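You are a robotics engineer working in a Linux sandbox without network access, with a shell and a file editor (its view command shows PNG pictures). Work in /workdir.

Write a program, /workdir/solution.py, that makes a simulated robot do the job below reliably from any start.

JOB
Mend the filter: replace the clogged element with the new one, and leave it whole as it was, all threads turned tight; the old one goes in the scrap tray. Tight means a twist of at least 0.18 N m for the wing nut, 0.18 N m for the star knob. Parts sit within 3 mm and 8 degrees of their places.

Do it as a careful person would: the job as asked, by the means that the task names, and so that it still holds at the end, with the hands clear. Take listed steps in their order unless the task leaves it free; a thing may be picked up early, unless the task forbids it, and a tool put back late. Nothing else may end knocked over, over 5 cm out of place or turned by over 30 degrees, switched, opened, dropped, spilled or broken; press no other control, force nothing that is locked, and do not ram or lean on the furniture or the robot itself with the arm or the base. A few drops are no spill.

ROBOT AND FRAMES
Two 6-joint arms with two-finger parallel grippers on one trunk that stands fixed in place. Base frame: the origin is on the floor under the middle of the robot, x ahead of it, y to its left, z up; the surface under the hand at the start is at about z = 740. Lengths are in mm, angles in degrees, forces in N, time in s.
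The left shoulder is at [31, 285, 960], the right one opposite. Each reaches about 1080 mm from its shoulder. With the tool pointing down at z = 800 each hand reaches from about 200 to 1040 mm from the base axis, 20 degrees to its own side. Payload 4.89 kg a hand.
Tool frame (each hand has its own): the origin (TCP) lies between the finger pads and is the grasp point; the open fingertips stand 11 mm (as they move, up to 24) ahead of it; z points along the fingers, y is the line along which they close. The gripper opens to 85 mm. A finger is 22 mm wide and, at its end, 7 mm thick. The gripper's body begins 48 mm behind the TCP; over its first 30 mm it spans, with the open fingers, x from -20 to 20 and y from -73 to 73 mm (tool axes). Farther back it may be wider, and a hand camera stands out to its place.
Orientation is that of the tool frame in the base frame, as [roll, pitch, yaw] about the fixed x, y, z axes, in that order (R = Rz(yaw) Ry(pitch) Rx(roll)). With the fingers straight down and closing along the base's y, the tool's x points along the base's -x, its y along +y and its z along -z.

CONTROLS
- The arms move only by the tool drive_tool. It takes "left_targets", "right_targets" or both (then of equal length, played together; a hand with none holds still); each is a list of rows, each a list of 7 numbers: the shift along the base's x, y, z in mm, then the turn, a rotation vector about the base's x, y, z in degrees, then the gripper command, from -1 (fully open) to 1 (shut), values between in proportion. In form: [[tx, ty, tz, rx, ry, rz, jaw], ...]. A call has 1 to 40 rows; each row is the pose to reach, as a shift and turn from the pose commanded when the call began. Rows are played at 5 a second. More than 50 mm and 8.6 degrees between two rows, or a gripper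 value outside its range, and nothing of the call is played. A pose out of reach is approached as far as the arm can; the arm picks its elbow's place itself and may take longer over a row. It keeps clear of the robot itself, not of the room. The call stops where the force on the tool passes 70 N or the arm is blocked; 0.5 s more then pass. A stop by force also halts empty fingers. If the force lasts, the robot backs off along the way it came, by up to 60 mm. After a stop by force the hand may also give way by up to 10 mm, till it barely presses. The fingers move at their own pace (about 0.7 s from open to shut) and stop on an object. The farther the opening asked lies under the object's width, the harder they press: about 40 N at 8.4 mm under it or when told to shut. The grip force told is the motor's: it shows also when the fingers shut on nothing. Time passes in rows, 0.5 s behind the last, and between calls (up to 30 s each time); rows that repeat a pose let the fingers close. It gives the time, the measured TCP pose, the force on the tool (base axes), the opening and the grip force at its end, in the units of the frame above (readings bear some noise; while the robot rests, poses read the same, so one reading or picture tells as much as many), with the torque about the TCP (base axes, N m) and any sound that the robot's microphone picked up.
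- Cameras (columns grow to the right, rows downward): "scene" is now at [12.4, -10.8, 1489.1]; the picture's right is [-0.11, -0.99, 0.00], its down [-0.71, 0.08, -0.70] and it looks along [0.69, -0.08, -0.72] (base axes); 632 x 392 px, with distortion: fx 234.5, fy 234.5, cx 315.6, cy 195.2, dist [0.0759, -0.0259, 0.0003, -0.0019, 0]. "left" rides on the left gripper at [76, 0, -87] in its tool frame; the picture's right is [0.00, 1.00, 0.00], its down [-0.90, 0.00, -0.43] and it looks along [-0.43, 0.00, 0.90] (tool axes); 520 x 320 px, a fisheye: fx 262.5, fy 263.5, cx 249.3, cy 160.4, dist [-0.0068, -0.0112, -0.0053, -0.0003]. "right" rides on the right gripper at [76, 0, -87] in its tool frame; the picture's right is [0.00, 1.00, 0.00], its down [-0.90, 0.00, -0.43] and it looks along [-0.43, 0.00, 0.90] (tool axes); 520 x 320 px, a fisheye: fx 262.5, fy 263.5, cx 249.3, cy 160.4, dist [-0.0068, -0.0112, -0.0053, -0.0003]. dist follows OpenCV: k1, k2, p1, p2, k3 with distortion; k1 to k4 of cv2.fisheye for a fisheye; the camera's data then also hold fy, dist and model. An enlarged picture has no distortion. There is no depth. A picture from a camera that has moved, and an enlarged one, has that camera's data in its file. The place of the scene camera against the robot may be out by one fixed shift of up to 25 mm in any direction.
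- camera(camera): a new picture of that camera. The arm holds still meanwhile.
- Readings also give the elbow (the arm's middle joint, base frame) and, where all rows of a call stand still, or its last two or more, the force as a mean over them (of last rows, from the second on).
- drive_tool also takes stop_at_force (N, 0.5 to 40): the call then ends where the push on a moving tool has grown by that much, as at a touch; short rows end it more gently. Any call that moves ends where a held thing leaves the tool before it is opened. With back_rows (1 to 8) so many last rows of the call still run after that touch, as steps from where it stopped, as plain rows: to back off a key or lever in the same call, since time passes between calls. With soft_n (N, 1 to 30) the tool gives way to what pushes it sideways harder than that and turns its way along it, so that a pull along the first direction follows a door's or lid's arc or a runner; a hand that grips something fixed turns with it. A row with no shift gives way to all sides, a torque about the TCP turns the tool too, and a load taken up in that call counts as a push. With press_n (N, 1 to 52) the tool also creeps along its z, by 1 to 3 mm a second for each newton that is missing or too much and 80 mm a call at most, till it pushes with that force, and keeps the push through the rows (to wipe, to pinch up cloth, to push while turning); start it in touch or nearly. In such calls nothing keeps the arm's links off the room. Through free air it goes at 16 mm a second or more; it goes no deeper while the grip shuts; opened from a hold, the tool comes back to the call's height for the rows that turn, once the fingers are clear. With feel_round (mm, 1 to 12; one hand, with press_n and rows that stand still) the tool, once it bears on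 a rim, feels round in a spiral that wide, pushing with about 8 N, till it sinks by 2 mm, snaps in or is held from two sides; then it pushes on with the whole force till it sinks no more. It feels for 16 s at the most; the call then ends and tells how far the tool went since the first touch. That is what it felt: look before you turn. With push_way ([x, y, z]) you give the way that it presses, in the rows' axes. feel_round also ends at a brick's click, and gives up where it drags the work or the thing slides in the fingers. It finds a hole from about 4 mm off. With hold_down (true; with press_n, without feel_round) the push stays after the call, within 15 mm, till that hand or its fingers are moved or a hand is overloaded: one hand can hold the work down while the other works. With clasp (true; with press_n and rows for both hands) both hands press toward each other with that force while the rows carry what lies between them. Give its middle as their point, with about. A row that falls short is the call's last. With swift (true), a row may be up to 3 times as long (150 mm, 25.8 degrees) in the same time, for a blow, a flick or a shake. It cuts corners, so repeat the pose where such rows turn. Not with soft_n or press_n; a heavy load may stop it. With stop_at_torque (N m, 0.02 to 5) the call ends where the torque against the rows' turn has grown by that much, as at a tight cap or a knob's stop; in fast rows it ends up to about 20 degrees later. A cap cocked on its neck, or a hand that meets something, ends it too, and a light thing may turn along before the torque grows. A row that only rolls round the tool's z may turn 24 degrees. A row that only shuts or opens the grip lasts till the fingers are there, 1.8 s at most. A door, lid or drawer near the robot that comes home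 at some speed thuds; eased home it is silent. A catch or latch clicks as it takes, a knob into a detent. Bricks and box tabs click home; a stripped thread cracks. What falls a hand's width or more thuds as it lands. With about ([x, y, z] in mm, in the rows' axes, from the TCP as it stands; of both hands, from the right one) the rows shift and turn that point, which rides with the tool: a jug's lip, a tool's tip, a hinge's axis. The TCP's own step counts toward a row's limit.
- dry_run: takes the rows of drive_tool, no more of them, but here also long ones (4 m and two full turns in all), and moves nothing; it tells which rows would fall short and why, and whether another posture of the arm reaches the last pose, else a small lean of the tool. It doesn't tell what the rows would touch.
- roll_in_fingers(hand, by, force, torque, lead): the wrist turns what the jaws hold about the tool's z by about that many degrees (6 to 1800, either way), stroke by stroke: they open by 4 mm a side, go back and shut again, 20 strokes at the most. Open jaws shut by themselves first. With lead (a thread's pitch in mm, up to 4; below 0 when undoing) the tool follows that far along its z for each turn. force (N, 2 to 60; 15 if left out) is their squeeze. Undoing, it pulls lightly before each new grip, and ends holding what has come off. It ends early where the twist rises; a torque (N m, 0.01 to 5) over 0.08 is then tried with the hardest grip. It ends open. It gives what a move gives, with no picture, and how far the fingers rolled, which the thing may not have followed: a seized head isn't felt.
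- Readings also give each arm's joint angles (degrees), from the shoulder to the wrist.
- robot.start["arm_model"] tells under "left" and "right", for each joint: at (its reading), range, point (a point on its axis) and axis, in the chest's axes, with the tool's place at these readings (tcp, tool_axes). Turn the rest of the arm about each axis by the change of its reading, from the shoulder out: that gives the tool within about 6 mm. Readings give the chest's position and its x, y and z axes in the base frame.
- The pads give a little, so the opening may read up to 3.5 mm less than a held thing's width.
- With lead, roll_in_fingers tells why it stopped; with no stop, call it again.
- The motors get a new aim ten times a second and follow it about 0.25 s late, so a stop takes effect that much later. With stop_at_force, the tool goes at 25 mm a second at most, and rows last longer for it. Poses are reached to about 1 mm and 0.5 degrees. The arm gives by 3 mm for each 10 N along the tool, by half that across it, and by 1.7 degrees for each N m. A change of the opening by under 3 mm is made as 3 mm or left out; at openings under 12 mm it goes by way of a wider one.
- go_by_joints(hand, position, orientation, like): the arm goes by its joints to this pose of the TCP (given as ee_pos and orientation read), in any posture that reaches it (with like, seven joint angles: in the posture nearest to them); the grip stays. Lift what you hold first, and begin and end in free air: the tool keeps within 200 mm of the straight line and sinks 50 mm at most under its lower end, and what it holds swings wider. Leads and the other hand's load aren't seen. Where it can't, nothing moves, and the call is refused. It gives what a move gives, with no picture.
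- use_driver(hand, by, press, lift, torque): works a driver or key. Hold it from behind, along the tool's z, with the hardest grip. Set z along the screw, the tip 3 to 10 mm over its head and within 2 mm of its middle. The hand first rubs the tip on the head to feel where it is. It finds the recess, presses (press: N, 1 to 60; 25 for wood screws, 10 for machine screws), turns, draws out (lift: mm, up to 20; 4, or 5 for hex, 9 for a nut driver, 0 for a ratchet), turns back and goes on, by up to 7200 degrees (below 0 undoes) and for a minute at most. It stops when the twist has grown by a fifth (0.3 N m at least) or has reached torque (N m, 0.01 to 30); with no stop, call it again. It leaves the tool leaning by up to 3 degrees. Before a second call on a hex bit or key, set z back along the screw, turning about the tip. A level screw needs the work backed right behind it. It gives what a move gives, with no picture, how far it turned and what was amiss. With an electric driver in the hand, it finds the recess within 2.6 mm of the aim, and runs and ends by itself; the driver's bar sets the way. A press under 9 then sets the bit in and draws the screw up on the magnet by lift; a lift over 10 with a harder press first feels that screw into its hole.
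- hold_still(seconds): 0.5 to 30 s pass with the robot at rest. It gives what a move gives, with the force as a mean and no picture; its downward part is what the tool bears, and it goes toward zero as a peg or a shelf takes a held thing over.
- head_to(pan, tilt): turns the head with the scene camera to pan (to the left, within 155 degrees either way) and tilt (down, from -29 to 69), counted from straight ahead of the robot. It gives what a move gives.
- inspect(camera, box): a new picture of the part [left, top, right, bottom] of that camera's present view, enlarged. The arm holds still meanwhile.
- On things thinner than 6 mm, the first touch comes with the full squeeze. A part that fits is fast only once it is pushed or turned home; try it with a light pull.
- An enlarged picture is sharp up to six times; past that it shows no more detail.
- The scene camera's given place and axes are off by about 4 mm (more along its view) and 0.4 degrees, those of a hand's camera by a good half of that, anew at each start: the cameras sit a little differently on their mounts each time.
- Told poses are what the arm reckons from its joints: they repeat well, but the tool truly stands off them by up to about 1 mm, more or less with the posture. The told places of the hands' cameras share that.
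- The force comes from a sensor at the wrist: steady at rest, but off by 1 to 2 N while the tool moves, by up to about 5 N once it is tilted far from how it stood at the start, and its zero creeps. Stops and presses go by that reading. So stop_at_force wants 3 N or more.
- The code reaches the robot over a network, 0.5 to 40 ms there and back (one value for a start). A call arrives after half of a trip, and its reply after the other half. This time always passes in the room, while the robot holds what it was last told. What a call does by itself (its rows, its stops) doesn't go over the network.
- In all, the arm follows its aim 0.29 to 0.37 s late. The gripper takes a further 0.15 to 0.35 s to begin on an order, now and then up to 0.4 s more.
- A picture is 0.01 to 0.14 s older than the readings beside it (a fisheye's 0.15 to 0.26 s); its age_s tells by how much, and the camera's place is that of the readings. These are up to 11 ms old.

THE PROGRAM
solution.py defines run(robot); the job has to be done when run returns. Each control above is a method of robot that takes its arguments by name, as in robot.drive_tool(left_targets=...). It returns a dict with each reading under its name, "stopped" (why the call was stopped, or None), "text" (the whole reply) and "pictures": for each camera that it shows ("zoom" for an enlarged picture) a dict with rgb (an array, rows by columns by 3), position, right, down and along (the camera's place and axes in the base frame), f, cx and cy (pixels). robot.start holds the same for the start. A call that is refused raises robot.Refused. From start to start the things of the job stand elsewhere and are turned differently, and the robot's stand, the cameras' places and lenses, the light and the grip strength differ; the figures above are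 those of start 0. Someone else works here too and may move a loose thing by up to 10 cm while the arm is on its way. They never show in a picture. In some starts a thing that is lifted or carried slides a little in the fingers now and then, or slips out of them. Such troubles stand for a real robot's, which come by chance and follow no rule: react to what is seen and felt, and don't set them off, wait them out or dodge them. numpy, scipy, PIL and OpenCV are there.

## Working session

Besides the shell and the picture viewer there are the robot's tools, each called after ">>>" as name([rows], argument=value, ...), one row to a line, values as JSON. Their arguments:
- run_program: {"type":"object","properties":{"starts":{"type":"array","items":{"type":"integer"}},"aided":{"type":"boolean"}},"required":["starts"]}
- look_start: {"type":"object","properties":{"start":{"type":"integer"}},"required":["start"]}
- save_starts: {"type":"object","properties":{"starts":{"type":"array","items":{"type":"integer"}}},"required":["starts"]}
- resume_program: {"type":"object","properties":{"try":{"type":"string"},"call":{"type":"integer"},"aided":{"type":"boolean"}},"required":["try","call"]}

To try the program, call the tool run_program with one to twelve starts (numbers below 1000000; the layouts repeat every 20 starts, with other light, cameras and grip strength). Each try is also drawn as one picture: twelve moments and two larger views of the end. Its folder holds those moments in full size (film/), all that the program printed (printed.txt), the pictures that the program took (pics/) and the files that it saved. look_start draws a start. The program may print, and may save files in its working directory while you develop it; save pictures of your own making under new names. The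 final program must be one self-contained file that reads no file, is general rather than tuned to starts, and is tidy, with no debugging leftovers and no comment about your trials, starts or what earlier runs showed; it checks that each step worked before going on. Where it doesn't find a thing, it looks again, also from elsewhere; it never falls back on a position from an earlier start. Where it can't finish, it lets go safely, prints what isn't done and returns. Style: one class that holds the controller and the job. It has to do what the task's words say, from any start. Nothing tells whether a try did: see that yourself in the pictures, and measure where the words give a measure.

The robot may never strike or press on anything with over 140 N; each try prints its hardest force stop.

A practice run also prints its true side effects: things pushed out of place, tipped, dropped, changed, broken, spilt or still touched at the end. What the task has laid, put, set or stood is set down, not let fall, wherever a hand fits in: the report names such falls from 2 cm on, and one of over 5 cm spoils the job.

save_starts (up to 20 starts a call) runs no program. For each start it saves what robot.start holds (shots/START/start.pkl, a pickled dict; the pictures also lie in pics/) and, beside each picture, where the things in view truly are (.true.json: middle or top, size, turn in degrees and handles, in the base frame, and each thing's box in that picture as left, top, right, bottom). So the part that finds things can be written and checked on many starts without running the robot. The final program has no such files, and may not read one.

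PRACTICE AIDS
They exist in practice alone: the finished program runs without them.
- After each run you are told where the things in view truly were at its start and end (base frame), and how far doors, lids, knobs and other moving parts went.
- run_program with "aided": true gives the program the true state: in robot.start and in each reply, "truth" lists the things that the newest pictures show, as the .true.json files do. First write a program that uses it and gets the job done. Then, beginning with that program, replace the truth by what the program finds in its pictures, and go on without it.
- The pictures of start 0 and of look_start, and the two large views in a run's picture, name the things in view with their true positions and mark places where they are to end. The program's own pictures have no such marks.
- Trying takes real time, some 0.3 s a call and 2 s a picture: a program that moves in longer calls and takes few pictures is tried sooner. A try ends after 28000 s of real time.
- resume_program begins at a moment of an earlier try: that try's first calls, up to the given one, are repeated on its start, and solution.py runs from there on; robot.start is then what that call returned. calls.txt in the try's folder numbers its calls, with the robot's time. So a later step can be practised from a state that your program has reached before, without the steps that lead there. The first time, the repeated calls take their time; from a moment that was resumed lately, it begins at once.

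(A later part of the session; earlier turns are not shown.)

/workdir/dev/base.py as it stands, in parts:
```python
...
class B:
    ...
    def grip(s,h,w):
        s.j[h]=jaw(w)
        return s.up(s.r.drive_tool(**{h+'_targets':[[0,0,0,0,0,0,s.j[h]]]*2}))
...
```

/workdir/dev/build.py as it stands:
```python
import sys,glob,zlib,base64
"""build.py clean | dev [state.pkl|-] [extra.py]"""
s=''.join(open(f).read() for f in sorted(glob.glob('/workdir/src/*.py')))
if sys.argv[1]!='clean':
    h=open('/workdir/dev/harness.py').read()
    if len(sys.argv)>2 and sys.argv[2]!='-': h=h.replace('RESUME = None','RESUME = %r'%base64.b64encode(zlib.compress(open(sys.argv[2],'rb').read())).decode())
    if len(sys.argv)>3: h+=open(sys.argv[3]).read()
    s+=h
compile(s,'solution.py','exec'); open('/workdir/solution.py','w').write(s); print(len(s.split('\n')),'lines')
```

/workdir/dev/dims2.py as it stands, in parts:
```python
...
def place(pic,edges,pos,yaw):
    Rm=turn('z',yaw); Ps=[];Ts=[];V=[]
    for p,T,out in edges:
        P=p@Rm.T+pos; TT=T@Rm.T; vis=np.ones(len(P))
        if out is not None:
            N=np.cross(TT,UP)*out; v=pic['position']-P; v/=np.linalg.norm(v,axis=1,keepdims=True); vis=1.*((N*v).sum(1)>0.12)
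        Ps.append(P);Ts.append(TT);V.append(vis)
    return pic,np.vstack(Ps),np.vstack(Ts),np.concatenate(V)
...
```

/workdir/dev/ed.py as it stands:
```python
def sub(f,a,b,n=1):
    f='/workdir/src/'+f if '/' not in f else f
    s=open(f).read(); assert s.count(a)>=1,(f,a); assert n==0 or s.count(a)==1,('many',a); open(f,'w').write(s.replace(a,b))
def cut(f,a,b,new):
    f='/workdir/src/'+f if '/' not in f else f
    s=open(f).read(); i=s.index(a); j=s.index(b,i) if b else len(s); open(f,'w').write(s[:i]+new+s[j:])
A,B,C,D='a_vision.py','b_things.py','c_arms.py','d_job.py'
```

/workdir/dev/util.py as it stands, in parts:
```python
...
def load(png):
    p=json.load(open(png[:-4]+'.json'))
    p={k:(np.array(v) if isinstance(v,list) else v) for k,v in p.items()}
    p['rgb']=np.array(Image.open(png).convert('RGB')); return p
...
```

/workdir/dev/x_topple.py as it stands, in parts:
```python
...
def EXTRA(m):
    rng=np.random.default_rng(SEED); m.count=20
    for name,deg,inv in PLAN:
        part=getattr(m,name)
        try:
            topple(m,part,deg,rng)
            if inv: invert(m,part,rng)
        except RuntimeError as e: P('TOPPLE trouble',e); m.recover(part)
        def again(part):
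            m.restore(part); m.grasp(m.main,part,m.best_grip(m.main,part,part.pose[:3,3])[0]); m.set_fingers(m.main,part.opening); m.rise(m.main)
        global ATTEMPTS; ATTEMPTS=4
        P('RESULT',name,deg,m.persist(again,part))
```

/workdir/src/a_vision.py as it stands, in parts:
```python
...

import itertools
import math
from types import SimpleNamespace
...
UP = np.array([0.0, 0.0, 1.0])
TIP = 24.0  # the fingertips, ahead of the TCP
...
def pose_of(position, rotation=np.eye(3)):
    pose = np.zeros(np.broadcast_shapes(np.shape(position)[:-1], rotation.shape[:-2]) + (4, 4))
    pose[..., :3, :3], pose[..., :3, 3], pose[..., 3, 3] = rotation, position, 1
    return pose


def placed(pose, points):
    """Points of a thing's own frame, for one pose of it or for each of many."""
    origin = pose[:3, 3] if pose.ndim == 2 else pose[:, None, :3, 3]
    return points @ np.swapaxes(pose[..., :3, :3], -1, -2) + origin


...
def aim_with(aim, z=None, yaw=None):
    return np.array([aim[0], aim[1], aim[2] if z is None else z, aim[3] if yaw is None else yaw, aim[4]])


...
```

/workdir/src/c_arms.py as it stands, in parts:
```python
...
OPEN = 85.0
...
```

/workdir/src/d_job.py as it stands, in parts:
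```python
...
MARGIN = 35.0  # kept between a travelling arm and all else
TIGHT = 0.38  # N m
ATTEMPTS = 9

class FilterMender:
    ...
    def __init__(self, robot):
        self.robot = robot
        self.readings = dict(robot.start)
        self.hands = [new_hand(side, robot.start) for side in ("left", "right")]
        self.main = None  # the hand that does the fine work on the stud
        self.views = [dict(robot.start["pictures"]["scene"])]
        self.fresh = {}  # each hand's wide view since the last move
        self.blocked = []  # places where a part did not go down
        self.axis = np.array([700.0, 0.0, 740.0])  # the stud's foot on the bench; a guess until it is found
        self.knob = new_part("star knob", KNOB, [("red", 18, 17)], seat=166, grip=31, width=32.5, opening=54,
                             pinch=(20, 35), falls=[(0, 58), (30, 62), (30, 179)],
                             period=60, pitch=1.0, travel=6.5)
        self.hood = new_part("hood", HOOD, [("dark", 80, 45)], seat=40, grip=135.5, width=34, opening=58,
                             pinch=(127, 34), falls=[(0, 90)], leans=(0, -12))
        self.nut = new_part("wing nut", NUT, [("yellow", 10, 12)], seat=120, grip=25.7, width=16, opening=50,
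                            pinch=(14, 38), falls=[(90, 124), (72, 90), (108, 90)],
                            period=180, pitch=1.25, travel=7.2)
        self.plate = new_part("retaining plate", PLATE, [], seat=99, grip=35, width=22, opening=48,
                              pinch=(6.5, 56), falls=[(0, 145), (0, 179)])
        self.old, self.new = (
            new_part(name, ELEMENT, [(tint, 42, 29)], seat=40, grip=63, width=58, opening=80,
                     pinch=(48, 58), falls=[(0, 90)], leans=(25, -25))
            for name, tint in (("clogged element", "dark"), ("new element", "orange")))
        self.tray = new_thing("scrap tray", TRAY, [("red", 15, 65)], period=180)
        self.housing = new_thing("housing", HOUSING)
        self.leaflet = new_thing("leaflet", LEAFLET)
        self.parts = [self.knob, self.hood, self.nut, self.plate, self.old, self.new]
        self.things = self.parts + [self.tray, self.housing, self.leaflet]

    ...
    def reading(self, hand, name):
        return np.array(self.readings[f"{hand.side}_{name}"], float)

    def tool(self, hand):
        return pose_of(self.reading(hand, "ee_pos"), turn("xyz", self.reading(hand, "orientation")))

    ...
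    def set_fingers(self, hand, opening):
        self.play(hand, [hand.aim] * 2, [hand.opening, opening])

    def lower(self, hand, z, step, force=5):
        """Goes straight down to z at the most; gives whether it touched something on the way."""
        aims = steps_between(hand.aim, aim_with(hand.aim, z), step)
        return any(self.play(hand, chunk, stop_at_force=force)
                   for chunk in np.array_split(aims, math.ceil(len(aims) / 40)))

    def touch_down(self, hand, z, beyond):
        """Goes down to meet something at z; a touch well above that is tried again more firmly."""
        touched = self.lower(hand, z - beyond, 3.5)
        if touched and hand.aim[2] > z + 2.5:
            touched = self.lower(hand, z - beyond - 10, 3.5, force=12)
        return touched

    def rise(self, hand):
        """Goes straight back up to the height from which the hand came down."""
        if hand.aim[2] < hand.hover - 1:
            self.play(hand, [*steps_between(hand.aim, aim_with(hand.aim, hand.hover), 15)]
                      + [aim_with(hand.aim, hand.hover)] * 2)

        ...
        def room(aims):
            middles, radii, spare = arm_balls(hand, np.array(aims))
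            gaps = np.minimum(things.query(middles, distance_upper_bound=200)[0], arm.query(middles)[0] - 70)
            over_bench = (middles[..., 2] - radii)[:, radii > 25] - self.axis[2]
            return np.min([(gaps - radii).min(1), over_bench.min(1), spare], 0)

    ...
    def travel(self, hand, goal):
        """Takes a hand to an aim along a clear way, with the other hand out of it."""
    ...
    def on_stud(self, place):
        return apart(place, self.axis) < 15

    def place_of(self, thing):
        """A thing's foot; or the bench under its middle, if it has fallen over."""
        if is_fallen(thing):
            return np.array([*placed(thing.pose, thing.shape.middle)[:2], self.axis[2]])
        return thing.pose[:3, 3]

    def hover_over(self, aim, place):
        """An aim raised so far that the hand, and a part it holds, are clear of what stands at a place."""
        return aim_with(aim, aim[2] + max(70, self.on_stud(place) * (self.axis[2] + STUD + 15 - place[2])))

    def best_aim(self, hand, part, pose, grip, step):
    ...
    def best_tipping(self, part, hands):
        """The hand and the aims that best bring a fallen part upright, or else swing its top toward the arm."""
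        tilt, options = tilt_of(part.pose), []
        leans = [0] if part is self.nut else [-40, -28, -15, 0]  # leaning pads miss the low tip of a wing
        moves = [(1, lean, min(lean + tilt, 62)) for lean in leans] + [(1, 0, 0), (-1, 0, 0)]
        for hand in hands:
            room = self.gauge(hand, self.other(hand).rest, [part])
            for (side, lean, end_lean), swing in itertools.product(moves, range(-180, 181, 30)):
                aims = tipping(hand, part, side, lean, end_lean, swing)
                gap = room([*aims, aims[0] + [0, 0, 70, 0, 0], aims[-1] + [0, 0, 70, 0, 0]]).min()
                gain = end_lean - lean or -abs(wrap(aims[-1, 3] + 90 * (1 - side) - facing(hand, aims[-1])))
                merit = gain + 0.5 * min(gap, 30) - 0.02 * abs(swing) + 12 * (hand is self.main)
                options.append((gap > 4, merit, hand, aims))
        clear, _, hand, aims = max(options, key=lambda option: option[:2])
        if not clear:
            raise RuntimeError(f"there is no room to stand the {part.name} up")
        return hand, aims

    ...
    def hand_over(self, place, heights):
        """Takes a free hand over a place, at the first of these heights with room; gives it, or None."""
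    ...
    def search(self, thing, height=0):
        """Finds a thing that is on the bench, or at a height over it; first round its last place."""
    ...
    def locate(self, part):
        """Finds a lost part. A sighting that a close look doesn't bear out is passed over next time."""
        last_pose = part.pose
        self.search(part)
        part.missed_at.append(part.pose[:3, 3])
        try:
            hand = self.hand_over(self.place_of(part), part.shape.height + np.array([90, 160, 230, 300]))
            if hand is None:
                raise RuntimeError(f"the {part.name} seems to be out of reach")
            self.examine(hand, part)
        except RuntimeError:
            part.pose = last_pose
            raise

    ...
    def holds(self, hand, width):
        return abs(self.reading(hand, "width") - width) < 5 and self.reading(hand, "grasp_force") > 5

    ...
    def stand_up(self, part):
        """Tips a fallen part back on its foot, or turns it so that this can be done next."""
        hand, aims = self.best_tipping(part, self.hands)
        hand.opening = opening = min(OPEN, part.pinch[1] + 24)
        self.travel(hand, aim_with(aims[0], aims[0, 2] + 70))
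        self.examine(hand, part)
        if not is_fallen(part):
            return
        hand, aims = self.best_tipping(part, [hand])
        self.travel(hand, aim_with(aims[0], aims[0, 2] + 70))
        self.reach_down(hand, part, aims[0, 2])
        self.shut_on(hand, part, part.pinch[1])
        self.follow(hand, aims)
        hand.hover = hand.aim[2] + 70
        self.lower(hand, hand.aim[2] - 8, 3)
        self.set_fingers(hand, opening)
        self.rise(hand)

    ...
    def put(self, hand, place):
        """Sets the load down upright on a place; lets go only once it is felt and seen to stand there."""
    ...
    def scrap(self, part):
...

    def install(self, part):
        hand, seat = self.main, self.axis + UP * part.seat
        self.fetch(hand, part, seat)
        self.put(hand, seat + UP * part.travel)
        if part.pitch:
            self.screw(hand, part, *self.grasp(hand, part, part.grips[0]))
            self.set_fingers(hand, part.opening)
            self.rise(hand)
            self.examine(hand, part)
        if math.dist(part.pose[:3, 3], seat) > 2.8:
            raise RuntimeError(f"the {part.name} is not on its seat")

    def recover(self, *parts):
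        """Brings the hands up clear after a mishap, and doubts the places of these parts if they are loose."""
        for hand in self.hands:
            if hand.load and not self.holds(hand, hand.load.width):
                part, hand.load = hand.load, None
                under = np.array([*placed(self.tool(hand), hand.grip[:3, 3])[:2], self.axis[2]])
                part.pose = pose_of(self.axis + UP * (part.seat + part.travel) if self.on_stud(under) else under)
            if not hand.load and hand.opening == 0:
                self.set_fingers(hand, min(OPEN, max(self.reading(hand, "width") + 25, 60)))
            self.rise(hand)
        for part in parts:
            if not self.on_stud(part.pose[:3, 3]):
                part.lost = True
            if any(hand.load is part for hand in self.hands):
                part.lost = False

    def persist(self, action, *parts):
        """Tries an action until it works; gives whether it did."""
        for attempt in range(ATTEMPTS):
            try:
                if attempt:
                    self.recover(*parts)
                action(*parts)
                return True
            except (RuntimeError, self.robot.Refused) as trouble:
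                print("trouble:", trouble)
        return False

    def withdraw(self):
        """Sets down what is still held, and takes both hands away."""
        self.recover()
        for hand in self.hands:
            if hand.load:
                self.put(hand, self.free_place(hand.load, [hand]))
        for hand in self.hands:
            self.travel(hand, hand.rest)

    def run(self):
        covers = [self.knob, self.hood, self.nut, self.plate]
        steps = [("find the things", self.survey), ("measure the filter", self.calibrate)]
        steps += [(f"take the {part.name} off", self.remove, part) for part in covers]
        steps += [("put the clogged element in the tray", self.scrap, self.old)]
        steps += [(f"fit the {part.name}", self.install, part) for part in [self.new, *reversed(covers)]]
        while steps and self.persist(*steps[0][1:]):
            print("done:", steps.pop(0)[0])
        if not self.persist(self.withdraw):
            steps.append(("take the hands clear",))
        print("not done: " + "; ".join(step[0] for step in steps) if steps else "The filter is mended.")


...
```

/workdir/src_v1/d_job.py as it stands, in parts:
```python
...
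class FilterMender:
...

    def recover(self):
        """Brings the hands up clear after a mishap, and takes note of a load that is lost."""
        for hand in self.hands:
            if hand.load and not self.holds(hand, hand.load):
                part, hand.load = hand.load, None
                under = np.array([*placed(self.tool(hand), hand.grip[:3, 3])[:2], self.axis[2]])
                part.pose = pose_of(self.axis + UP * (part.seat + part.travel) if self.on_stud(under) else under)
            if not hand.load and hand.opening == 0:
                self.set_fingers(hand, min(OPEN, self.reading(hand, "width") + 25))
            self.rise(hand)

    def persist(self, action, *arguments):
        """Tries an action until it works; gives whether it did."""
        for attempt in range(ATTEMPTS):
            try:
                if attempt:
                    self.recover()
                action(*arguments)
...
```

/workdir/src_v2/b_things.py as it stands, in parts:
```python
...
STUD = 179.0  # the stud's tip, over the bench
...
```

View /tmp/m.png

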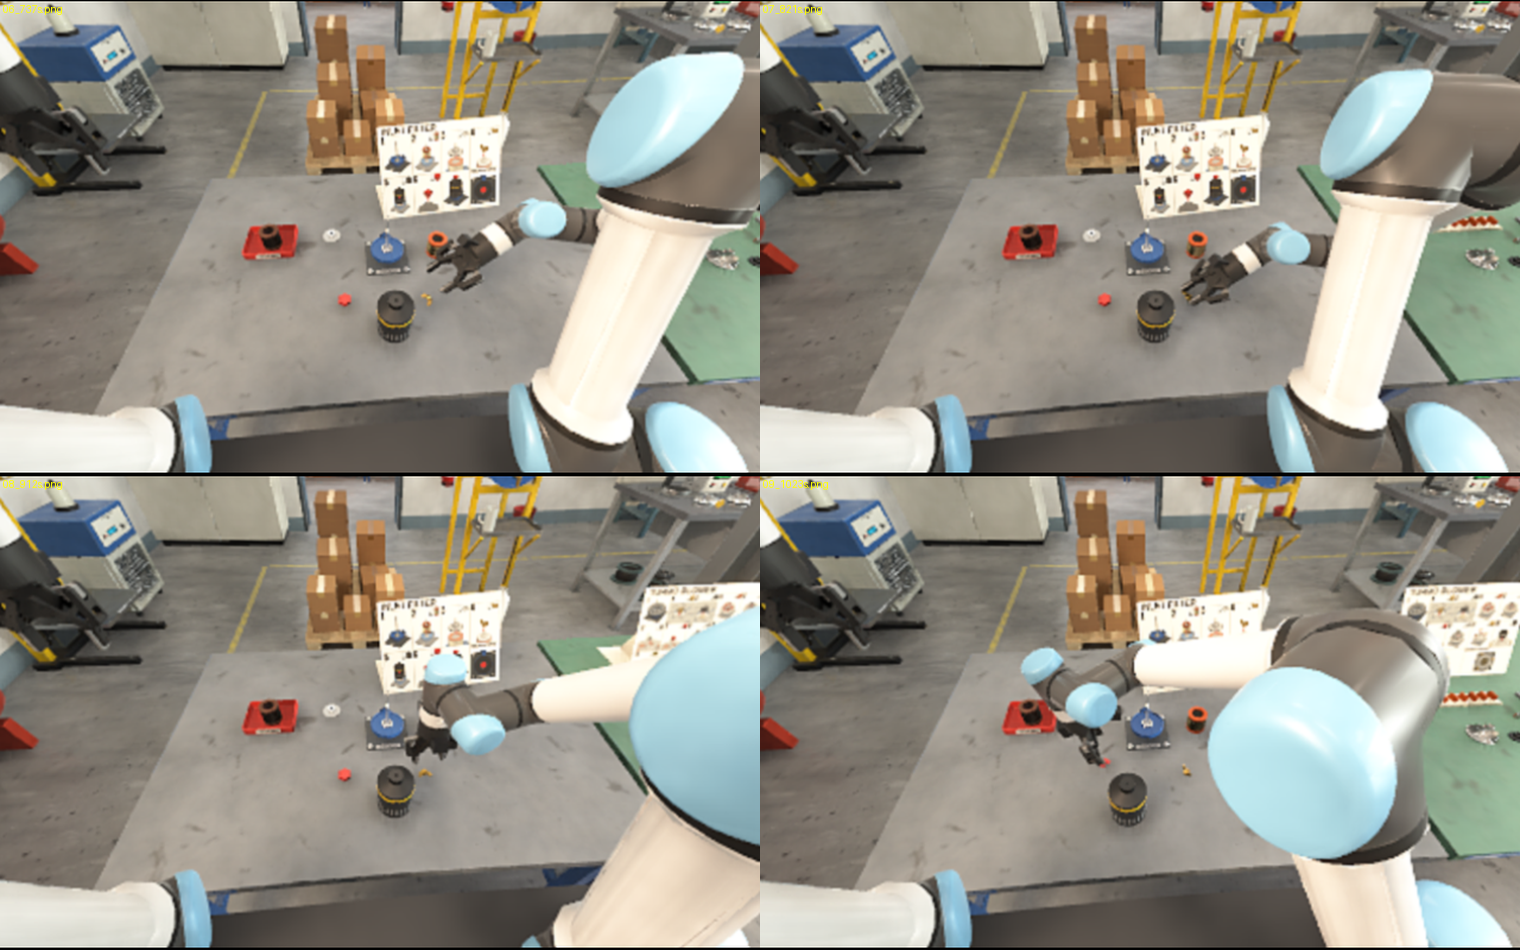

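```bash
cd /workdir/dev && python3 - <<'EOF'
from ed import *
sub(D,'''TIGHT = 0.38  # N m
''','''HOVER = 150.0  # fingertips and loads travel at least this high, above any loose thing that may have been moved
TIGHT = 0.38  # N m
''')
sub(D,'''        return aim_with(aim, aim[2] + max(70, self.on_stud(place) * (self.axis[2] + STUD + 15 - place[2])))
''','''        level = self.axis[2] + (STUD + 15 if self.on_stud(place) else HOVER)
        return aim_with(aim, aim[2] + max(70, level - place[2]))
''')
sub(D,'''        leans = [0] if part is self.nut else [-40, -28, -15, 0]  # leaning pads miss the low tip of a wing
        moves = [(1, lean, min(lean + tilt, 62)) for lean in leans] + [(1, 0, 0), (-1, 0, 0)]
''','''        leans = [0] if part is self.nut and tilt < 105 else [-40, -28, -15, 0]  # leaning pads miss a wing's low tip
        moves = [(1, lean, min(lean + tilt, 62)) for lean in leans if lean + tilt < 100 or lean < -30]
        moves += [(1, 0, 0), (-1, 0, 0)]
''')
sub(D,'''                gap = room([*aims, aims[0] + [0, 0, 70, 0, 0], aims[-1] + [0, 0, 70, 0, 0]]).min()
''','''                raised = [aim_with(aim, aim[2] + by) for aim in aims[[0, -1]] for by in (HOVER / 2, HOVER)]
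                gap = room([*aims, *raised]).min()
''')
sub(D,'''        self.travel(hand, aim_with(aims[0], aims[0, 2] + 70))
''','''        self.travel(hand, aim_with(aims[0], aims[0, 2] + HOVER))
''',0)
sub(D,'''        hand.hover = hand.aim[2] + 70
''','''        hand.hover = hand.aim[2] + HOVER
''')
sub(D,'''            hand = self.hand_over(self.place_of(part), part.shape.height + np.array([90, 160, 230, 300]))
''','''            hand = self.hand_over(self.place_of(part), max(part.shape.height + 90, HOVER + TIP) + np.arange(0, 240, 70))
''')
sub(D,'''        touched = self.lower(hand, z - beyond, 3.5)
''','''        touched = self.lower(hand, z - beyond, 3.5)
''')
cut(D,'''    def recover(self''','''    def persist''','''    def recover(self):
        """Brings the hands up clear after a mishap, and looks where the loose parts are now."""
        for hand in self.hands:
            if hand.load and not self.holds(hand, hand.load.width):
                part, hand.load = hand.load, None
                under = np.array([*placed(self.tool(hand), hand.grip[:3, 3])[:2], self.axis[2]])
                part.pose = pose_of(self.axis + UP * (part.seat + part.travel) if self.on_stud(under) else under)
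            if not hand.load and hand.opening == 0:
                self.set_fingers(hand, min(OPEN, max(self.reading(hand, "width") + 25, 60)))
            self.rise(hand)
        for part in self.parts:
            if self.main and not self.on_stud(part.pose[:3, 3]) and all(hand.load is not part for hand in self.hands):
                part.lost = True
                with contextlib.suppress(RuntimeError):
                    self.search(part)

''')
sub(D,'self.recover(*parts)','self.recover()')
sub(A,'import itertools\n','import contextlib\nimport itertools\n')
EOF
grep -n "lost" ../src/d_job.py
```

```text
250:        if thing.lost and not self.on_stud(place):
314:            part.lost = True
319:        """Finds a lost part. A sighting that a close look doesn't bear out is passed over next time."""
502:        place, part.lost = part.pose[:3, 3], False
530:        """Finds a lost part, and stands it up if it has fallen over."""
571:        if part.lost:
589:        if part.lost:
632:                part.lost = True
```

```bash
cd /workdir/dev && python3 - <<'EOF'
from ed import *
sub(D,'''        self.blocked = []  # places where a part did not go down
''','''        self.blocked = []  # places where a part did not go down
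        self.upset = False  # a mishap has not been recovered from yet
''')
sub(D,'''                with contextlib.suppress(RuntimeError):
                    self.search(part)
''','''                with contextlib.suppress(RuntimeError):
                    self.search(part)
        self.upset = False
''')
cut(D,'''        for attempt in range(ATTEMPTS):''','''        for hand in self.hands:
            if hand.load:
                self.put(hand, self.free''','''        for _ in range(ATTEMPTS):
            try:
                if self.upset:
                    self.recover()
                action(*parts)
                return True
            except (RuntimeError, self.robot.Refused) as trouble:
                print("trouble:", trouble)
                self.upset = True
        return False

    def withdraw(self):
        """Sets down what is still held, and takes both hands away."""
''')
sub(D,'''    def install(self, part):''','''    def check_scrap(self, part):
        part.lost = True
        self.scrap(part)

    def install(self, part):''')
sub(D,'''        while steps and''','''        steps += [("see that the clogged element is still in the tray", self.check_scrap, self.old)]
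        while steps and''')
sub(D,'''            hand = self.hand_over(self.place_of(part), max(part.shape.height + 90, HOVER + TIP) + np.arange(0, 240, 70))
''','''            heights = max(part.shape.height + 90, HOVER + TIP) + np.arange(0, 240, 70)
            hand = self.hand_over(self.place_of(part), heights)
''')
sub('/workdir/dev/x_topple.py','m.recover(part)','m.recover()')
sub('/workdir/dev/x_topple.py','+70','+150',0)
EOF
cd /workdir; awk 'length>120{print FILENAME": "FNR}' src/*.py; python3 dev/build.py dev
```

```text
1326 lines
```

>>> run_program(starts=[5,6,7,8,10,11,13,15,16,17,18,19], aided=true)

```text
start 5: the program ran to its end; ended at 914 s after 326 calls; force stops 0; side effects: none; picture: runs/028_start5/film.png
truly, at the start (base frame, mm): new element middle [627.0, -263.0, 772.0], turned -169.0 degrees; filter hood middle [670.0, 20.0, 843.0], turned -90.0 degrees; star knob middle [670.0, 20.0, 919.0], turned -90.0 degrees; scrap top [750.0, 380.0, 744.0], turned -90.0 degrees
truly, at the end (base frame, mm): filter hood middle [670.0, 20.0, 843.0], turned -90.0 degrees; star knob middle [670.0, 20.0, 919.0], turned -131.0 degrees; clogged element middle [749.0, 377.0, 776.0], turned -90.0 degrees; scrap top [750.0, 380.0, 744.0], turned -90.0 degrees
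hood [0.63, 0.51] True moved [-0.   -0.22  0.77] lean 0.1 foot [671.5   19.54 932.73] err [ 1.5  -0.46 -0.27] tilt 0
[268 726]   touch True -0.7 z 915.5 yaw 0 F [ 0.6 -0.5 -1.4] Tz -0.01 w 34.4 g 37.8
[269 726]   grip hood [0.59, 0.5] True moved [-0.    0.23  0.08] lean 0.1 foot [671.5   19.57 779.25] err [ 1.5  -0.43 -0.75] tilt 0
[272 732]   match r hood [0.67] [671.21  19.95 779.46] -0 t0 err [ 1.21 -0.05 -0.54] tilt 0
done: fit the hood
[272 732] STEP install star knob
[274 735]   match r star knob [0.68] [471.01  21.08 740.  ] -1 t0 err [1.01 0.08 0.  ] tilt 0 dyaw -0
[277 743]   match r star knob [0.72] [471.05  20.59 740.  ] -1 t0 err [ 1.05 -0.41  0.  ] tilt 0 dyaw -0
[278 746]   grasp r star knob [471.01  21.08 771.    -1.14   0.  ] z 771.3 yaw -1 F [ 0.2 -0.3  0.6] Tz 0.02 w 32.8 g 38.0
[281 752]   grip star knob [0.64, 0.68] True moved [ 0.    0.05 -0.07] lean 0.4 foot [671.35  19.38 982.37] err [ 1.35 -0.64  0.37] tilt 0 dyaw -0
[283 759]   touch True -0.2 z 943.5 yaw 1 F [ 0.4 -0.8  0.2] Tz -0.01 w 32.8 g 37.8
[284 759]   grip star knob [0.69, 0.7] True moved [-0.02 -0.31  0.61] lean 0.4 foot [671.41  19.76 911.66] err [ 1.42 -0.21 -0.34] tilt 0 dyaw 0
[287 763]   match r star knob [0.68] [671.27  19.84 912.41] -0 t0 err [ 1.27 -0.16  0.41] tilt 0 dyaw -0
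[289 766]   match r star knob [0.68] [671.37  20.06 912.25] -0 t0 err [1.37 0.06 0.25] tilt 0 dyaw -0
[292 773]   grasp r star knob [671.37  20.06 943.25  -0.09   0.  ] z 943.0 yaw -0 F [ 0.7 -2.1  0.8] Tz 0.0 w 32.8 g 38.2
[311 886]   screw 141d:0.02 -6N 300d:0.02 300d:0.02 300d:0.01 300d:0.00 300d:0.02 300d:0.01 *220d:-0.17 8d:0.26 4d:0.38 z 937.2 yaw -74 F [3.8 0.2 0.1] Tz 0.38 w 32.4 g 37.5
[314 890]   match r star knob [0.68] [671.39  19.97 906.01] 49 t0 err [ 1.39 -0.03  0.01] tilt 0 dyaw 0
done: fit the star knob
[314 890] STEP check_scrap clogged element
[316 890]   match r scrap tray [0.22] NONE [691.29 -48.13 740.  ] 
[318 890]   match l scrap tray [0.7] [751.01 377.2  740.  ] 90 t0 err [ 1.01 -2.8 ]
[319 890]   match r clogged element [0.06, 0.06] NONE [1031.29  347.87  740.  ] 
[320 890]   match r clogged element [0.09, 0.33] NONE [923.29 135.87 740.  ] 
[321 890]   match l clogged element [0.7, 0.36] [753.15 374.02 740.  ] -0 t0 err [ 4.15 -2.98 -4.  ] tilt 0
[324 906]   match l clogged element [0.68, 0.2] [751.34 375.59 740.  ] -0 t0 err [ 2.34 -1.41 -4.  ] tilt 0
done: see that the clogged element is still in the tray
[324 906] STEP withdraw
The filter is mended.
[326 914] END

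start 6: the program ran to its end; ended at 1043 s after 380 calls; force stops 0; side effects: none; picture: runs/028_start6/film.png
truly, at the start (base frame, mm): new element middle [727.0, -138.0, 772.0], turned -59.0 degrees; filter hood middle [670.0, 20.0, 843.0], turned -90.0 degrees; star knob middle [670.0, 20.0, 919.0], turned -90.0 degrees; scrap top [750.0, 380.0, 744.0], turned -90.0 degrees; scrap tray middle [750.0, 380.0, 755.0], turned -90.0 degrees
truly, at the end (base frame, mm): filter hood middle [671.0, 20.0, 843.0], turned -89.0 degrees; star knob middle [670.0, 20.0, 919.0], turned 168.0 degrees; clogged element middle [744.0, 380.0, 776.0], turned -91.0 degrees; scrap top [750.0, 380.0, 744.0], turned -90.0 degrees
3  0.3 -0.9] Tz 0.0 w 34.3 g 42.0
[318 835]   grip hood [0.67, 0.7] True moved [-0.   -0.05 -0.2 ] lean 0.0 foot [670.31  20.74 780.9 ] err [0.09 1.4  0.9 ] tilt 0
[321 841]   match r hood [0.73] [671.43  21.91 779.69] -0 t0 err [ 0.43  1.91 -0.31] tilt 0
done: fit the hood
[321 841] STEP install star knob
[324 841]   match l star knob [0.7, 0.51] [469.33  19.52 740.4 ] -0 t0 err [-0.67 -1.48  0.4 ] tilt 0 dyaw -0
[326 850]   match r star knob [0.73, 0.35] [470.57  22.05 740.4 ] -1 t0 err [0.57 1.05 0.4 ] tilt 0 dyaw -1
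[328 856]   match r star knob [0.74, 0.39] [470.47  21.94 740.4 ] -1 t0 err [0.47 0.94 0.4 ] tilt 0 dyaw -1
[331 870]   match r star knob [0.69] [469.76  21.87 740.4 ] -1 t0 err [-0.24  0.87  0.4 ] tilt 0 dyaw -1
[332 872]   grasp r star knob [470.47  21.94 771.4   -0.55   0.  ] z 771.6 yaw -1 F [ 0.2 -0.1  0.9] Tz -0.01 w 32.4 g 41.8
[335 878]   grip star knob [0.41, 0.61] True moved [-2.15  0.88  1.79] lean 5.9 foot [672.14  21.23 980.69] err [-0.13  1.23 -0.37] tilt 5 dyaw -0
[337 886]   touch True -1.4 z 944.5 yaw 0 F [-0.3  0.6  1.4] Tz 0.0 w 32.4 g 41.8
[338 886]   grip star knob [0.67, 0.67] True moved [-0.03  0.38 -0.02] lean 6.1 foot [670.07  21.58 911.49] err [ 0.1   1.5  -0.51] tilt 0 dyaw -0
[341 890]   match r star knob [0.7] [669.99  21.14 912.67] -0 t0 err [-0.01  1.14  0.67] tilt 0 dyaw -0
[343 892]   match r star knob [0.73] [670.04  21.37 912.54] -0 t0 err [0.04 1.37 0.54] tilt 0 dyaw -0
[346 900]   grasp r star knob [670.04  21.37 943.54  -0.43   0.  ] z 943.4 yaw -0 F [-1.8 -3.2  1. ] Tz 0.0 w 32.4 g 41.7
[366 1017]   screw 141d:0.01 -8N 300d:0.02 300d:0.03 300d:0.02 300d:0.02 300d:0.01 300d:0.02 *217d:-0.08 8d:0.26 4d:0.33 3d:0.43 z 937.3 yaw -73 F [-0.2 -0.7  1.8] Tz 0.43 w 32.7 g 42.0
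[369 1021]   match r star knob [0.71] [669.98  21.26 906.26] 48 t0 err [-0.02  1.26  0.26] tilt 0 dyaw 0
done: fit the star knob
[369 1021] STEP check_scrap clogged element
[371 1021]   match r scrap tray [0.21] NONE [694.06 -46.6  740.4 ] 
[373 1021]   match l scrap tray [0.73] [746.77 380.42 740.4 ] 90 t0 err [-3.23  0.42]
[374 1021]   match r clogged element [0.05, 0.07] NONE [1022.06  353.4   740.4 ] 
[375 1021]   match l clogged element [0.72, 0.35] [743.68 380.15 740.4 ] -0 t0 err [-0.32  0.15 -3.6 ] tilt 0
[378 1036]   match l clogged element [0.66, 0.27] [744.22 379.93 740.4 ] -0 t0 err [ 0.22 -0.07 -3.6 ] tilt 0
done: see that the clogged element is still in the tray
[378 1036] STEP withdraw
The filter is mended.
[380 1043] END

start 7: the program ran to its end; ended at 851 s after 342 calls; force stops 0; side effects: none; picture: runs/028_start7/film.png
truly, at the start (base frame, mm): new element middle [609.0, -360.0, 772.0], turned -112.0 degrees; filter hood middle [670.0, -130.0, 843.0], turned -90.0 degrees; star knob middle [670.0, -130.0, 919.0], turned -90.0 degrees; scrap top [750.0, 230.0, 744.0], turned -90.0 degrees; scrap tray middle [750.0, 230.0, 755.0], turned -90.0 degrees
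truly, at the end (base frame, mm): new element middle [670.0, -129.0, 812.0], turned -114.0 degrees; retaining plate middle [491.0, -212.0, 750.0], turned 123.0 degrees; filter hood middle [440.0, -130.0, 803.0], turned -90.0 degrees; wing nut middle [738.0, -318.0, 750.0], turned 141.0 degrees; star knob middle [516.0, -1.0, 753.0], turned 179.0 degrees; clogged element middle [745.0, 235.0, 776.0], turned 150.0 degrees; scrap top [750.0, 230.0, 744.0], turned -90.0 degrees
2 t179 err [-0.66  1.56 -0.4 ] tilt 180
[310 755]   match r clogged element [0.12, 0.33] NONE [ 605.1  -160.42  739.6 ] 
[311 755]   match l clogged element [0.3, 0.49] [456.37 -96.24 771.12] 178 t92 err [-320.59 -330.25   -6.27] tilt 0
[312 755]   match r retaining plate [0.45, 0.8] [ 490.29 -210.53  760.09] 18 t180 err [-0.71  1.56 -0.41] tilt 180
[314 781]   match r retaining plate [0.44, 0.8] [ 489.94 -210.52  760.07] -92 t180 err [-1.02  1.53 -0.43] tilt 180
trouble: there is no room to stand the retaining plate up
[316 781]   match r star knob [0.67, 0.31] [515.78  -0.23 739.6 ] 58 t0 err [-0.22  0.77 -0.4 ] tilt 0 dyaw -1
[317 781]   match r hood [0.69, 0.4] [ 438.81 -129.01  739.6 ] -0 t0 err [-1.19  0.99 -0.4 ] tilt 0
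[318 781]   match r wing nut [0.64, 0.34] [ 735.62 -316.66  739.6 ] 141 t0 err [-2.38  1.34 -0.4 ] tilt 0 dyaw -0
[319 781]   match r retaining plate [0.45, 0.8] [ 490.   -210.6   760.08] -95 t180 err [-1.    1.48 -0.42] tilt 180
[320 781]   match r clogged element [0.21, 0.37] NONE [ 605.1  -160.42  739.6 ] 
[322 781]   match l clogged element [0.29, 0.49] [456.57 -96.2  771.28] 178 t93 err [-320.38 -330.16   -6.21] tilt 0
[323 781]   match r retaining plate [0.45, 0.8] [ 490.   -210.56  760.04] 118 t180 err [-0.98  1.47 -0.46] tilt 180
[325 812]   match r retaining plate [0.44, 0.78] [ 490.08 -210.42  760.06] 117 t180 err [-0.89  1.62 -0.44] tilt 180
trouble: there is no room to stand the retaining plate up
[325 812] STEP withdraw
[327 812]   match r star knob [0.66, 0.3] [515.85   0.06 739.6 ] 59 t0 err [-0.15  1.06 -0.4 ] tilt 0 dyaw -0
[328 812]   match r hood [0.71, 0.44] [ 438.78 -128.9   739.6 ] -0 t0 err [-1.22  1.1  -0.4 ] tilt 0
[330 812]   match l wing nut [0.64, 0.49] [ 733.3  -312.49  739.6 ] 140 t0 err [-4.7   5.51 -0.4 ] tilt 0 dyaw -1
[331 812]   match r retaining plate [0.45, 0.81] [ 490.09 -210.47  760.07] -179 t180 err [-0.92  1.6  -0.43] tilt 180
[332 812]   match r clogged element [0.12, 0.27] NONE [ 605.1  -160.42  739.6 ] 
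[333 812]   match l clogged element [0.29, 0.43] NONE [433.1  -68.42 739.6 ] 
[334 812]   match l clogged element [0.21, 0.42] NONE [637.1  -52.42 739.6 ] 
[335 812]   match l clogged element [0.19, 0.43] NONE [ 841.1  -380.42  739.6 ] 
[340 845]   match r clogged element [0.66, 0.28] [746.4  238.38 739.6 ] -0 t0 err [ 1.4   3.38 -4.4 ] tilt 0
not done: fit the retaining plate; fit the wing nut; fit the hood; fit the star knob; see that the clogged element is still in the tray
[342 851] END

start 8: the program ran to its end; ended at 902 s after 323 calls; force stops 0; side effects: none; picture: runs/028_start8/film.png
truly, at the start (base frame, mm): new element middle [585.0, -451.0, 772.0], turned 20.0 degrees; filter hood middle [620.0, -130.0, 843.0], turned -90.0 degrees; star knob middle [620.0, -130.0, 919.0], turned -90.0 degrees; scrap top [700.0, 230.0, 744.0], turned -90.0 degrees; scrap tray middle [700.0, 230.0, 755.0], turned -90.0 degrees
truly, at the end (base frame, mm): filter hood middle [621.0, -130.0, 843.0], turned -90.0 degrees; star knob middle [620.0, -130.0, 919.0], turned -136.0 degrees; clogged element middle [698.0, 230.0, 776.0], turned 179.0 degrees; scrap top [700.0, 230.0, 744.0], turned -90.0 degrees
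 w 34.3 g 36.2
[262 707]   grip hood [0.62, 0.54] True moved [-0.    0.78  0.17] lean -0.0 foot [ 619.58 -129.56  933.93] err [-2.42 -0.45 -0.07] tilt 0
[265 720]   touch True -0.1 z 915.4 yaw -0 F [ 0.3  0.2 -1.8] Tz 0.01 w 34.3 g 35.7
[266 720]   grip hood [0.59, 0.5] True moved [ 0.    0.78 -0.05] lean -0.0 foot [ 618.68 -130.28  779.78] err [-1.32 -0.17 -0.22] tilt 0
[269 725]   match r hood [0.73] [ 619.85 -129.72  778.63] -0 t0 err [-1.15  0.28 -1.37] tilt 0
done: fit the hood
[269 725] STEP install star knob
[271 728]   match r star knob [0.7] [489.68  23.57 739.8 ] -0 t0 err [-0.32 -0.43 -0.2 ] tilt 0 dyaw -0
[274 737]   match r star knob [0.71] [489.13  22.82 739.8 ] -0 t0 err [-0.87 -1.18 -0.2 ] tilt 0 dyaw -0
[275 739]   grasp r star knob [489.68  23.57 770.8   -0.11   0.  ] z 771.2 yaw -0 F [-0.1  0.  -0.4] Tz 0.01 w 32.9 g 35.3
[278 745]   grip star knob [0.55, 0.67] True moved [-1.48  0.09  1.42] lean -0.0 foot [ 620.68 -130.04  981.39] err [-0.45 -1.06 -1.61] tilt 0 dyaw -0
[280 752]   touch True -1.6 z 943.5 yaw -0 F [3.  0.  0.3] Tz 0.0 w 32.9 g 35.5
[281 752]   grip star knob [0.65, 0.67] True moved [-0.    0.15  0.89] lean 0.0 foot [ 619.76 -130.39  909.8 ] err [-0.28 -0.4  -2.2 ] tilt 0 dyaw 1
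[284 757]   match r star knob [0.7] [ 618.81 -130.12  911.82] -0 t0 err [-1.19 -0.12 -0.18] tilt 0 dyaw 1
[286 759]   match r star knob [0.7] [ 618.93 -130.27  911.7 ] -0 t0 err [-1.07 -0.27 -0.3 ] tilt 0 dyaw 1
[289 767]   grasp r star knob [ 618.93 -130.27  942.7    -0.42    0.  ] z 942.7 yaw -0 F [1.  3.8 0.1] Tz 0.0 w 32.9 g 35.6
[309 874]   screw 151d:0.04 -12N 300d:0.03 300d:0.04 300d:0.04 300d:0.03 300d:0.04 300d:0.03 *211d:-0.16 8d:0.19 7d:0.36 3d:0.58 z 937.8 yaw -80 F [ 1.4 -0.5  3. ] Tz 0.58 w 32.4 g 35.7
[312 879]   match r star knob [0.68] [ 618.81 -130.29  905.38] -16 t0 err [-1.19 -0.29 -0.62] tilt 0 dyaw -0
done: fit the star knob
[312 879] STEP check_scrap clogged element
[314 879]   match r scrap tray [0.22] NONE [ 631.   -202.05  739.8 ] 
[316 879]   match l scrap tray [0.7] [695.74 230.83 739.8 ] 90 t0 err [-4.26  0.83]
[317 879]   match r clogged element [0.08, 0.12] NONE [1007.    149.95  739.8 ] 
[318 879]   match l clogged element [0.72, 0.37] [696.93 228.46 739.8 ] -0 t0 err [-1.07 -1.54 -4.2 ] tilt 0
[321 895]   match l clogged element [0.67, 0.27] [699.21 228.93 739.8 ] -0 t0 err [ 1.21 -1.07 -4.2 ] tilt 0
done: see that the clogged element is still in the tray
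[321 895] STEP withdraw
The filter is mended.
[323 902] END

start 10: the program ran to its end; ended at 1014 s after 363 calls; force stops 0; side effects: none; picture: runs/028_start10/film.png
truly, at the start (base frame, mm): new element middle [678.0, -368.0, 772.0], turned -105.0 degrees; filter hood middle [620.0, 20.0, 843.0], turned -90.0 degrees; star knob middle [620.0, 20.0, 919.0], turned -90.0 degrees; scrap top [700.0, 380.0, 744.0], turned -90.0 degrees
truly, at the end (base frame, mm): filter hood middle [620.0, 21.0, 843.0], turned -90.0 degrees; star knob middle [620.0, 20.0, 919.0], turned -132.0 degrees; clogged element middle [702.0, 380.0, 776.0], turned -90.0 degrees; scrap top [700.0, 380.0, 744.0], turned -90.0 degrees
True moved [0.   0.26 0.4 ] lean 0.0 foot [620.03  21.94 778.25] err [-0.19  1.05 -1.76] tilt 0
[305 813]   match r hood [0.7] [620.01  21.92 778.24] -0 t0 err [ 0.01  0.92 -1.76] tilt 0
done: fit the hood
[305 813] STEP install star knob
[307 813]   match r star knob [0.71, 0.45] [ 619.94 -178.91  738.5 ] 0 t0 err [-0.06  1.09 -1.5 ] tilt 0 dyaw 0
[309 820]   match r star knob [0.68, 0.33] [ 619.9 -178.7  738.5] 0 t0 err [-0.1  1.3 -1.5] tilt 0 dyaw 0
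[311 826]   match r star knob [0.68, 0.31] [ 619.37 -178.68  738.5 ] 0 t0 err [-0.63  1.32 -1.5 ] tilt 0 dyaw 0
[314 840]   match r star knob [0.73] [ 619.71 -178.77  738.5 ] 0 t0 err [-0.29  1.23 -1.5 ] tilt 0 dyaw 0
[315 842]   grasp r star knob [ 619.37 -178.68  769.5     0.04    0.  ] z 769.6 yaw 0 F [-0.5 -0.2  0.4] Tz 0.04 w 32.9 g 37.2
[318 848]   grip star knob [0.6, 0.67] True moved [-1.31  1.38  0.55] lean 0.2 foot [621.68  23.51 980.66] err [ 0.57  1.51 -2.34] tilt 1 dyaw -1
[320 855]   touch True -1.4 z 941.2 yaw -0 F [0.2 0.1 0.9] Tz 0.04 w 32.9 g 38.1
[321 855]   grip star knob [0.68, 0.7] True moved [-0.02  0.25  0.35] lean 0.2 foot [620.52  21.25 909.19] err [ 0.51  1.3  -2.81] tilt 0 dyaw -1
[324 860]   match r star knob [0.68] [619.69  21.45 910.71] -1 t0 err [-0.31  1.45 -1.29] tilt 0 dyaw -0
[326 862]   match r star knob [0.69] [619.65  21.3  910.89] -1 t0 err [-0.35  1.3  -1.11] tilt 0 dyaw -0
[329 870]   grasp r star knob [619.65  21.3  941.89  -1.42   0.  ] z 942.1 yaw -1 F [-2.1 -7.1  1.3] Tz 0.01 w 32.9 g 38.0
[348 986]   screw 138d:0.05 -8N 300d:0.06 300d:0.06 300d:0.04 300d:0.06 300d:0.05 300d:0.04 *224d:-0.15 8d:0.33 3d:0.41 z 936.0 yaw -75 F [1.5 0.6 0. ] Tz 0.41 w 32.5 g 38.1
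[351 989]   match r star knob [0.67] [619.75  21.22 904.39] -12 t0 err [-0.25  1.22 -1.61] tilt 0 dyaw 0
done: fit the star knob
[351 989] STEP check_scrap clogged element
[353 989]   match r scrap tray [0.26] NONE [639.82 -46.64 738.5 ] 
[355 989]   match l scrap tray [0.71] [703.01 380.01 738.5 ] 90 t0 err [3.01 0.01]
[356 989]   match r clogged element [0.24, 0.39] NONE [1039.82  145.36  738.5 ] 
[357 989]   match r clogged element [0.07, 0.08] NONE [991.82 349.36 738.5 ] 
[358 989]   match l clogged element [0.69, 0.34] [707.52 378.93 738.5 ] -0 t0 err [ 5.52 -1.07 -5.5 ] tilt 0
[361 1007]   match l clogged element [0.66, 0.23] [705.44 380.22 738.5 ] -0 t0 err [ 3.44  0.22 -5.5 ] tilt 0
done: see that the clogged element is still in the tray
[361 1007] STEP withdraw
The filter is mended.
[363 1014] END

start 11: the program ran to its end; ended at 1111 s after 409 calls; force stops 0; side effects: none; picture: runs/028_start11/film.png
truly, at the start (base frame, mm): new element middle [549.0, -233.0, 772.0], turned -99.0 degrees; filter hood middle [620.0, 20.0, 843.0], turned -90.0 degrees; star knob middle [620.0, 20.0, 919.0], turned -90.0 degrees; scrap top [700.0, 380.0, 744.0], turned -90.0 degrees; scrap tray middle [700.0, 380.0, 755.0], turned -90.0 degrees; leaflet middle [859.0, -250.0, 873.0], turned -83.0 degrees
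truly, at the end (base frame, mm): filter hood middle [620.0, 20.0, 843.0], turned -90.0 degrees; star knob middle [527.0, -29.0, 754.0], turned 19.0 degrees; clogged element middle [696.0, 378.0, 776.0], turned -90.0 degrees; scrap top [700.0, 380.0, 744.0], turned -90.0 degrees
p
[375 1001]   match r star knob [0.2, 0.53] [522.89 -40.69 747.7 ] 85 t63 err [-0.37 -0.75 -0.36] tilt 62 dyaw 6
[376 1001]   match r clogged element [0.16, 0.25] NONE [607.01 271.73 739.7 ] 
[378 1001]   match l clogged element [0.7, 0.31] [704.84 376.9  739.7 ] -0 t0 err [ 8.84 -1.1  -4.3 ] tilt 0
[379 1001]   match r star knob [0.2, 0.55] [522.91 -40.68 747.7 ] 85 t63 err [-0.35 -0.74 -0.35] tilt 62 dyaw 6
[381 1024]   match r star knob [0.17, 0.55] [522.58 -40.67 747.71] 85 t63 err [-0.67 -0.72 -0.36] tilt 62 dyaw 6
trouble: there is no room to stand the star knob up
[383 1024]   match r star knob [0.21, 0.55] [522.68 -40.57 747.7 ] 85 t63 err [-0.6  -0.63 -0.35] tilt 62 dyaw 6
[385 1024]   match l clogged element [0.69, 0.27] [704.78 376.84 739.7 ] -0 t0 err [ 8.78 -1.16 -4.3 ] tilt 0
[386 1024]   match r star knob [0.21, 0.55] [522.65 -40.58 747.7 ] 85 t63 err [-0.62 -0.64 -0.35] tilt 62 dyaw 6
[388 1046]   match r star knob [0.18, 0.54] [522.6  -40.69 747.7 ] 85 t63 err [-0.66 -0.76 -0.35] tilt 62 dyaw 6
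trouble: there is no room to stand the star knob up
[390 1046]   match r star knob [0.22, 0.56] [522.57 -40.76 747.7 ] 85 t63 err [-0.68 -0.82 -0.36] tilt 62 dyaw 6
[392 1046]   match l clogged element [0.71, 0.3] [704.79 376.83 739.7 ] -0 t0 err [ 8.79 -1.17 -4.3 ] tilt 0
[393 1046]   match r star knob [0.21, 0.55] [522.55 -40.76 747.7 ] 85 t63 err [-0.71 -0.82 -0.36] tilt 62 dyaw 6
[395 1067]   match r star knob [0.19, 0.54] [522.67 -40.73 747.7 ] 85 t63 err [-0.58 -0.79 -0.36] tilt 62 dyaw 6
trouble: there is no room to stand the star knob up
[397 1067]   match r star knob [0.21, 0.56] [522.7  -40.72 747.7 ] 85 t63 err [-0.55 -0.79 -0.35] tilt 62 dyaw 6
[399 1067]   match l clogged element [0.7, 0.29] [704.84 376.91 739.7 ] -0 t0 err [ 8.84 -1.09 -4.3 ] tilt 0
[400 1067]   match r star knob [0.2, 0.55] [522.73 -40.74 747.7 ] 85 t63 err [-0.54 -0.8  -0.35] tilt 62 dyaw 6
[402 1088]   match r star knob [0.16, 0.54] [522.82 -40.68 747.7 ] 85 t63 err [-0.45 -0.74 -0.35] tilt 62 dyaw 6
trouble: there is no room to stand the star knob up
[402 1088] STEP withdraw
[404 1088]   match r star knob [0.19, 0.55] [522.89 -40.59 747.7 ] 85 t63 err [-0.38 -0.65 -0.35] tilt 62 dyaw 6
[405 1088]   match r clogged element [0.17, 0.23] NONE [607.01 263.73 739.7 ] 
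[407 1088]   match l clogged element [0.69, 0.27] [704.85 376.89 739.7 ] -0 t0 err [ 8.85 -1.11 -4.3 ] tilt 0
not done: fit the star knob; see that the clogged element is still in the tray
[409 1111] END

start 13: the program ran to its end; ended at 657 s after 265 calls; force stops 0; side effects: none; picture: runs/028_start13/film.png
truly, at the start (base frame, mm): new element middle [821.0, -87.0, 772.0], turned 157.0 degrees; filter hood middle [720.0, 20.0, 843.0], turned -90.0 degrees; star knob middle [720.0, 20.0, 919.0], turned -90.0 degrees; scrap top [800.0, 380.0, 744.0], turned -90.0 degrees
truly, at the end (base frame, mm): new element middle [821.0, -87.0, 772.0], turned 157.0 degrees; retaining plate middle [720.0, 20.0, 849.0], turned -90.0 degrees; filter hood middle [641.0, -196.0, 803.0], turned -91.0 degrees; wing nut middle [720.0, 20.0, 877.0], turned 105.0 degrees; star knob middle [522.0, -15.0, 753.0], turned 179.0 degrees; clogged element middle [720.0, 20.0, 812.0], turned -90.0 degrees; scrap top [800.0, 380.0, 744.0], turned -90.0 degrees
 0.24] [818.43 -87.62 739.7 ] -0 t0 err [-2.57 -0.62 -0.3 ] tilt 0
[230 579]   match r wing nut [0.52] [718.24  19.58 867.4 ] 16 t0 err [-1.76 -0.42  0.4 ] tilt 0 dyaw -0
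[233 586]   grasp r wing nut [718.24  19.58 893.1   15.87   0.  ] z 893.0 yaw 16 F [ 0.4 -0.9  0.4] Tz -0.03 w 16.0 g 33.6
[234 589]    STOP stopped in row 8 (right hand): the held thing left the tool; the commanded pose is now the measured one
[234 589]   unscrew 
trouble: stopped in row 8 (right hand): the held thing left the tool; the commanded pose is now the measured one
[238 593]   match r star knob [0.68, 0.38] [519.84 -14.67 739.7 ] 59 t0 err [-2.16  0.33 -0.3 ] tilt 0 dyaw -0
[239 593]   match r hood [0.82, 0.42] [ 638.53 -196.17  739.7 ] -0 t0 err [-2.47 -0.17 -0.3 ] tilt 0
[240 593]   match r new element [0.7, 0.2] [818.48 -87.86 739.7 ] -0 t0 err [-2.52 -0.86 -0.3 ] tilt 0
[243 608]   match r wing nut [0.53] [718.06  19.44 867.65] 16 t0 err [-1.94 -0.56  0.65] tilt 0 dyaw -0
[246 615]   grasp r wing nut [718.06  19.44 893.35  15.78   0.  ] z 893.4 yaw 16 F [-0.1  1.5  0.4] Tz -0.02 w 16.0 g 33.7
[247 617]    STOP stopped in row 8 (right hand): the held thing left the tool; the commanded pose is now the measured one
[247 617]   unscrew 
trouble: stopped in row 8 (right hand): the held thing left the tool; the commanded pose is now the measured one
[251 621]   match r star knob [0.69, 0.37] [520.18 -14.67 739.7 ] -1 t0 err [-1.82  0.33 -0.3 ] tilt 0 dyaw -0
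[252 621]   match r hood [0.82, 0.35] [ 638.7  -195.91  739.7 ] -0 t0 err [-2.3   0.09 -0.3 ] tilt 0
[253 621]   match r new element [0.72, 0.3] [818.52 -87.82 739.7 ] -0 t0 err [-2.48 -0.82 -0.3 ] tilt 0
[256 638]   match r wing nut [0.65] [718.07  19.09 867.23] 105 t0 err [-1.93 -0.91  0.23] tilt 0 dyaw -0
trouble: row 1 steps farther than a row can; nothing moved
[257 638] STEP withdraw
[259 638]   match r star knob [0.16, 0.25] NONE [750.31 299.65 739.7 ] 
[261 638]   match l star knob [0.72, 0.53] [521.11 -18.49 739.7 ] -1 t0 err [-0.89 -3.49 -0.3 ] tilt 0 dyaw 0
[262 638]   match r hood [0.8, 0.33] [ 638.96 -196.03  739.7 ] -0 t0 err [-2.04 -0.03 -0.3 ] tilt 0
[263 638]   match r new element [0.72, 0.44] [818.67 -87.96 739.7 ] -0 t0 err [-2.33 -0.96 -0.3 ] tilt 0
not done: take the wing nut off; take the retaining plate off; put the clogged element in the tray; fit the new element; fit the retaining plate; fit the wing nut; fit the hood; fit the star knob; see that the clogged element is still in the tray
[265 657] END

start 15: the program ran to its end; ended at 900 s after 324 calls; force stops 0; side effects: none; picture: runs/028_start15/film.png
truly, at the start (base frame, mm): new element middle [640.0, -257.0, 772.0], turned 60.0 degrees; filter hood middle [620.0, -130.0, 843.0], turned -90.0 degrees; star knob middle [620.0, -130.0, 919.0], turned -90.0 degrees; scrap top [700.0, 230.0, 744.0], turned -90.0 degrees; leaflet middle [815.0, -346.0, 873.0], turned -92.0 degrees
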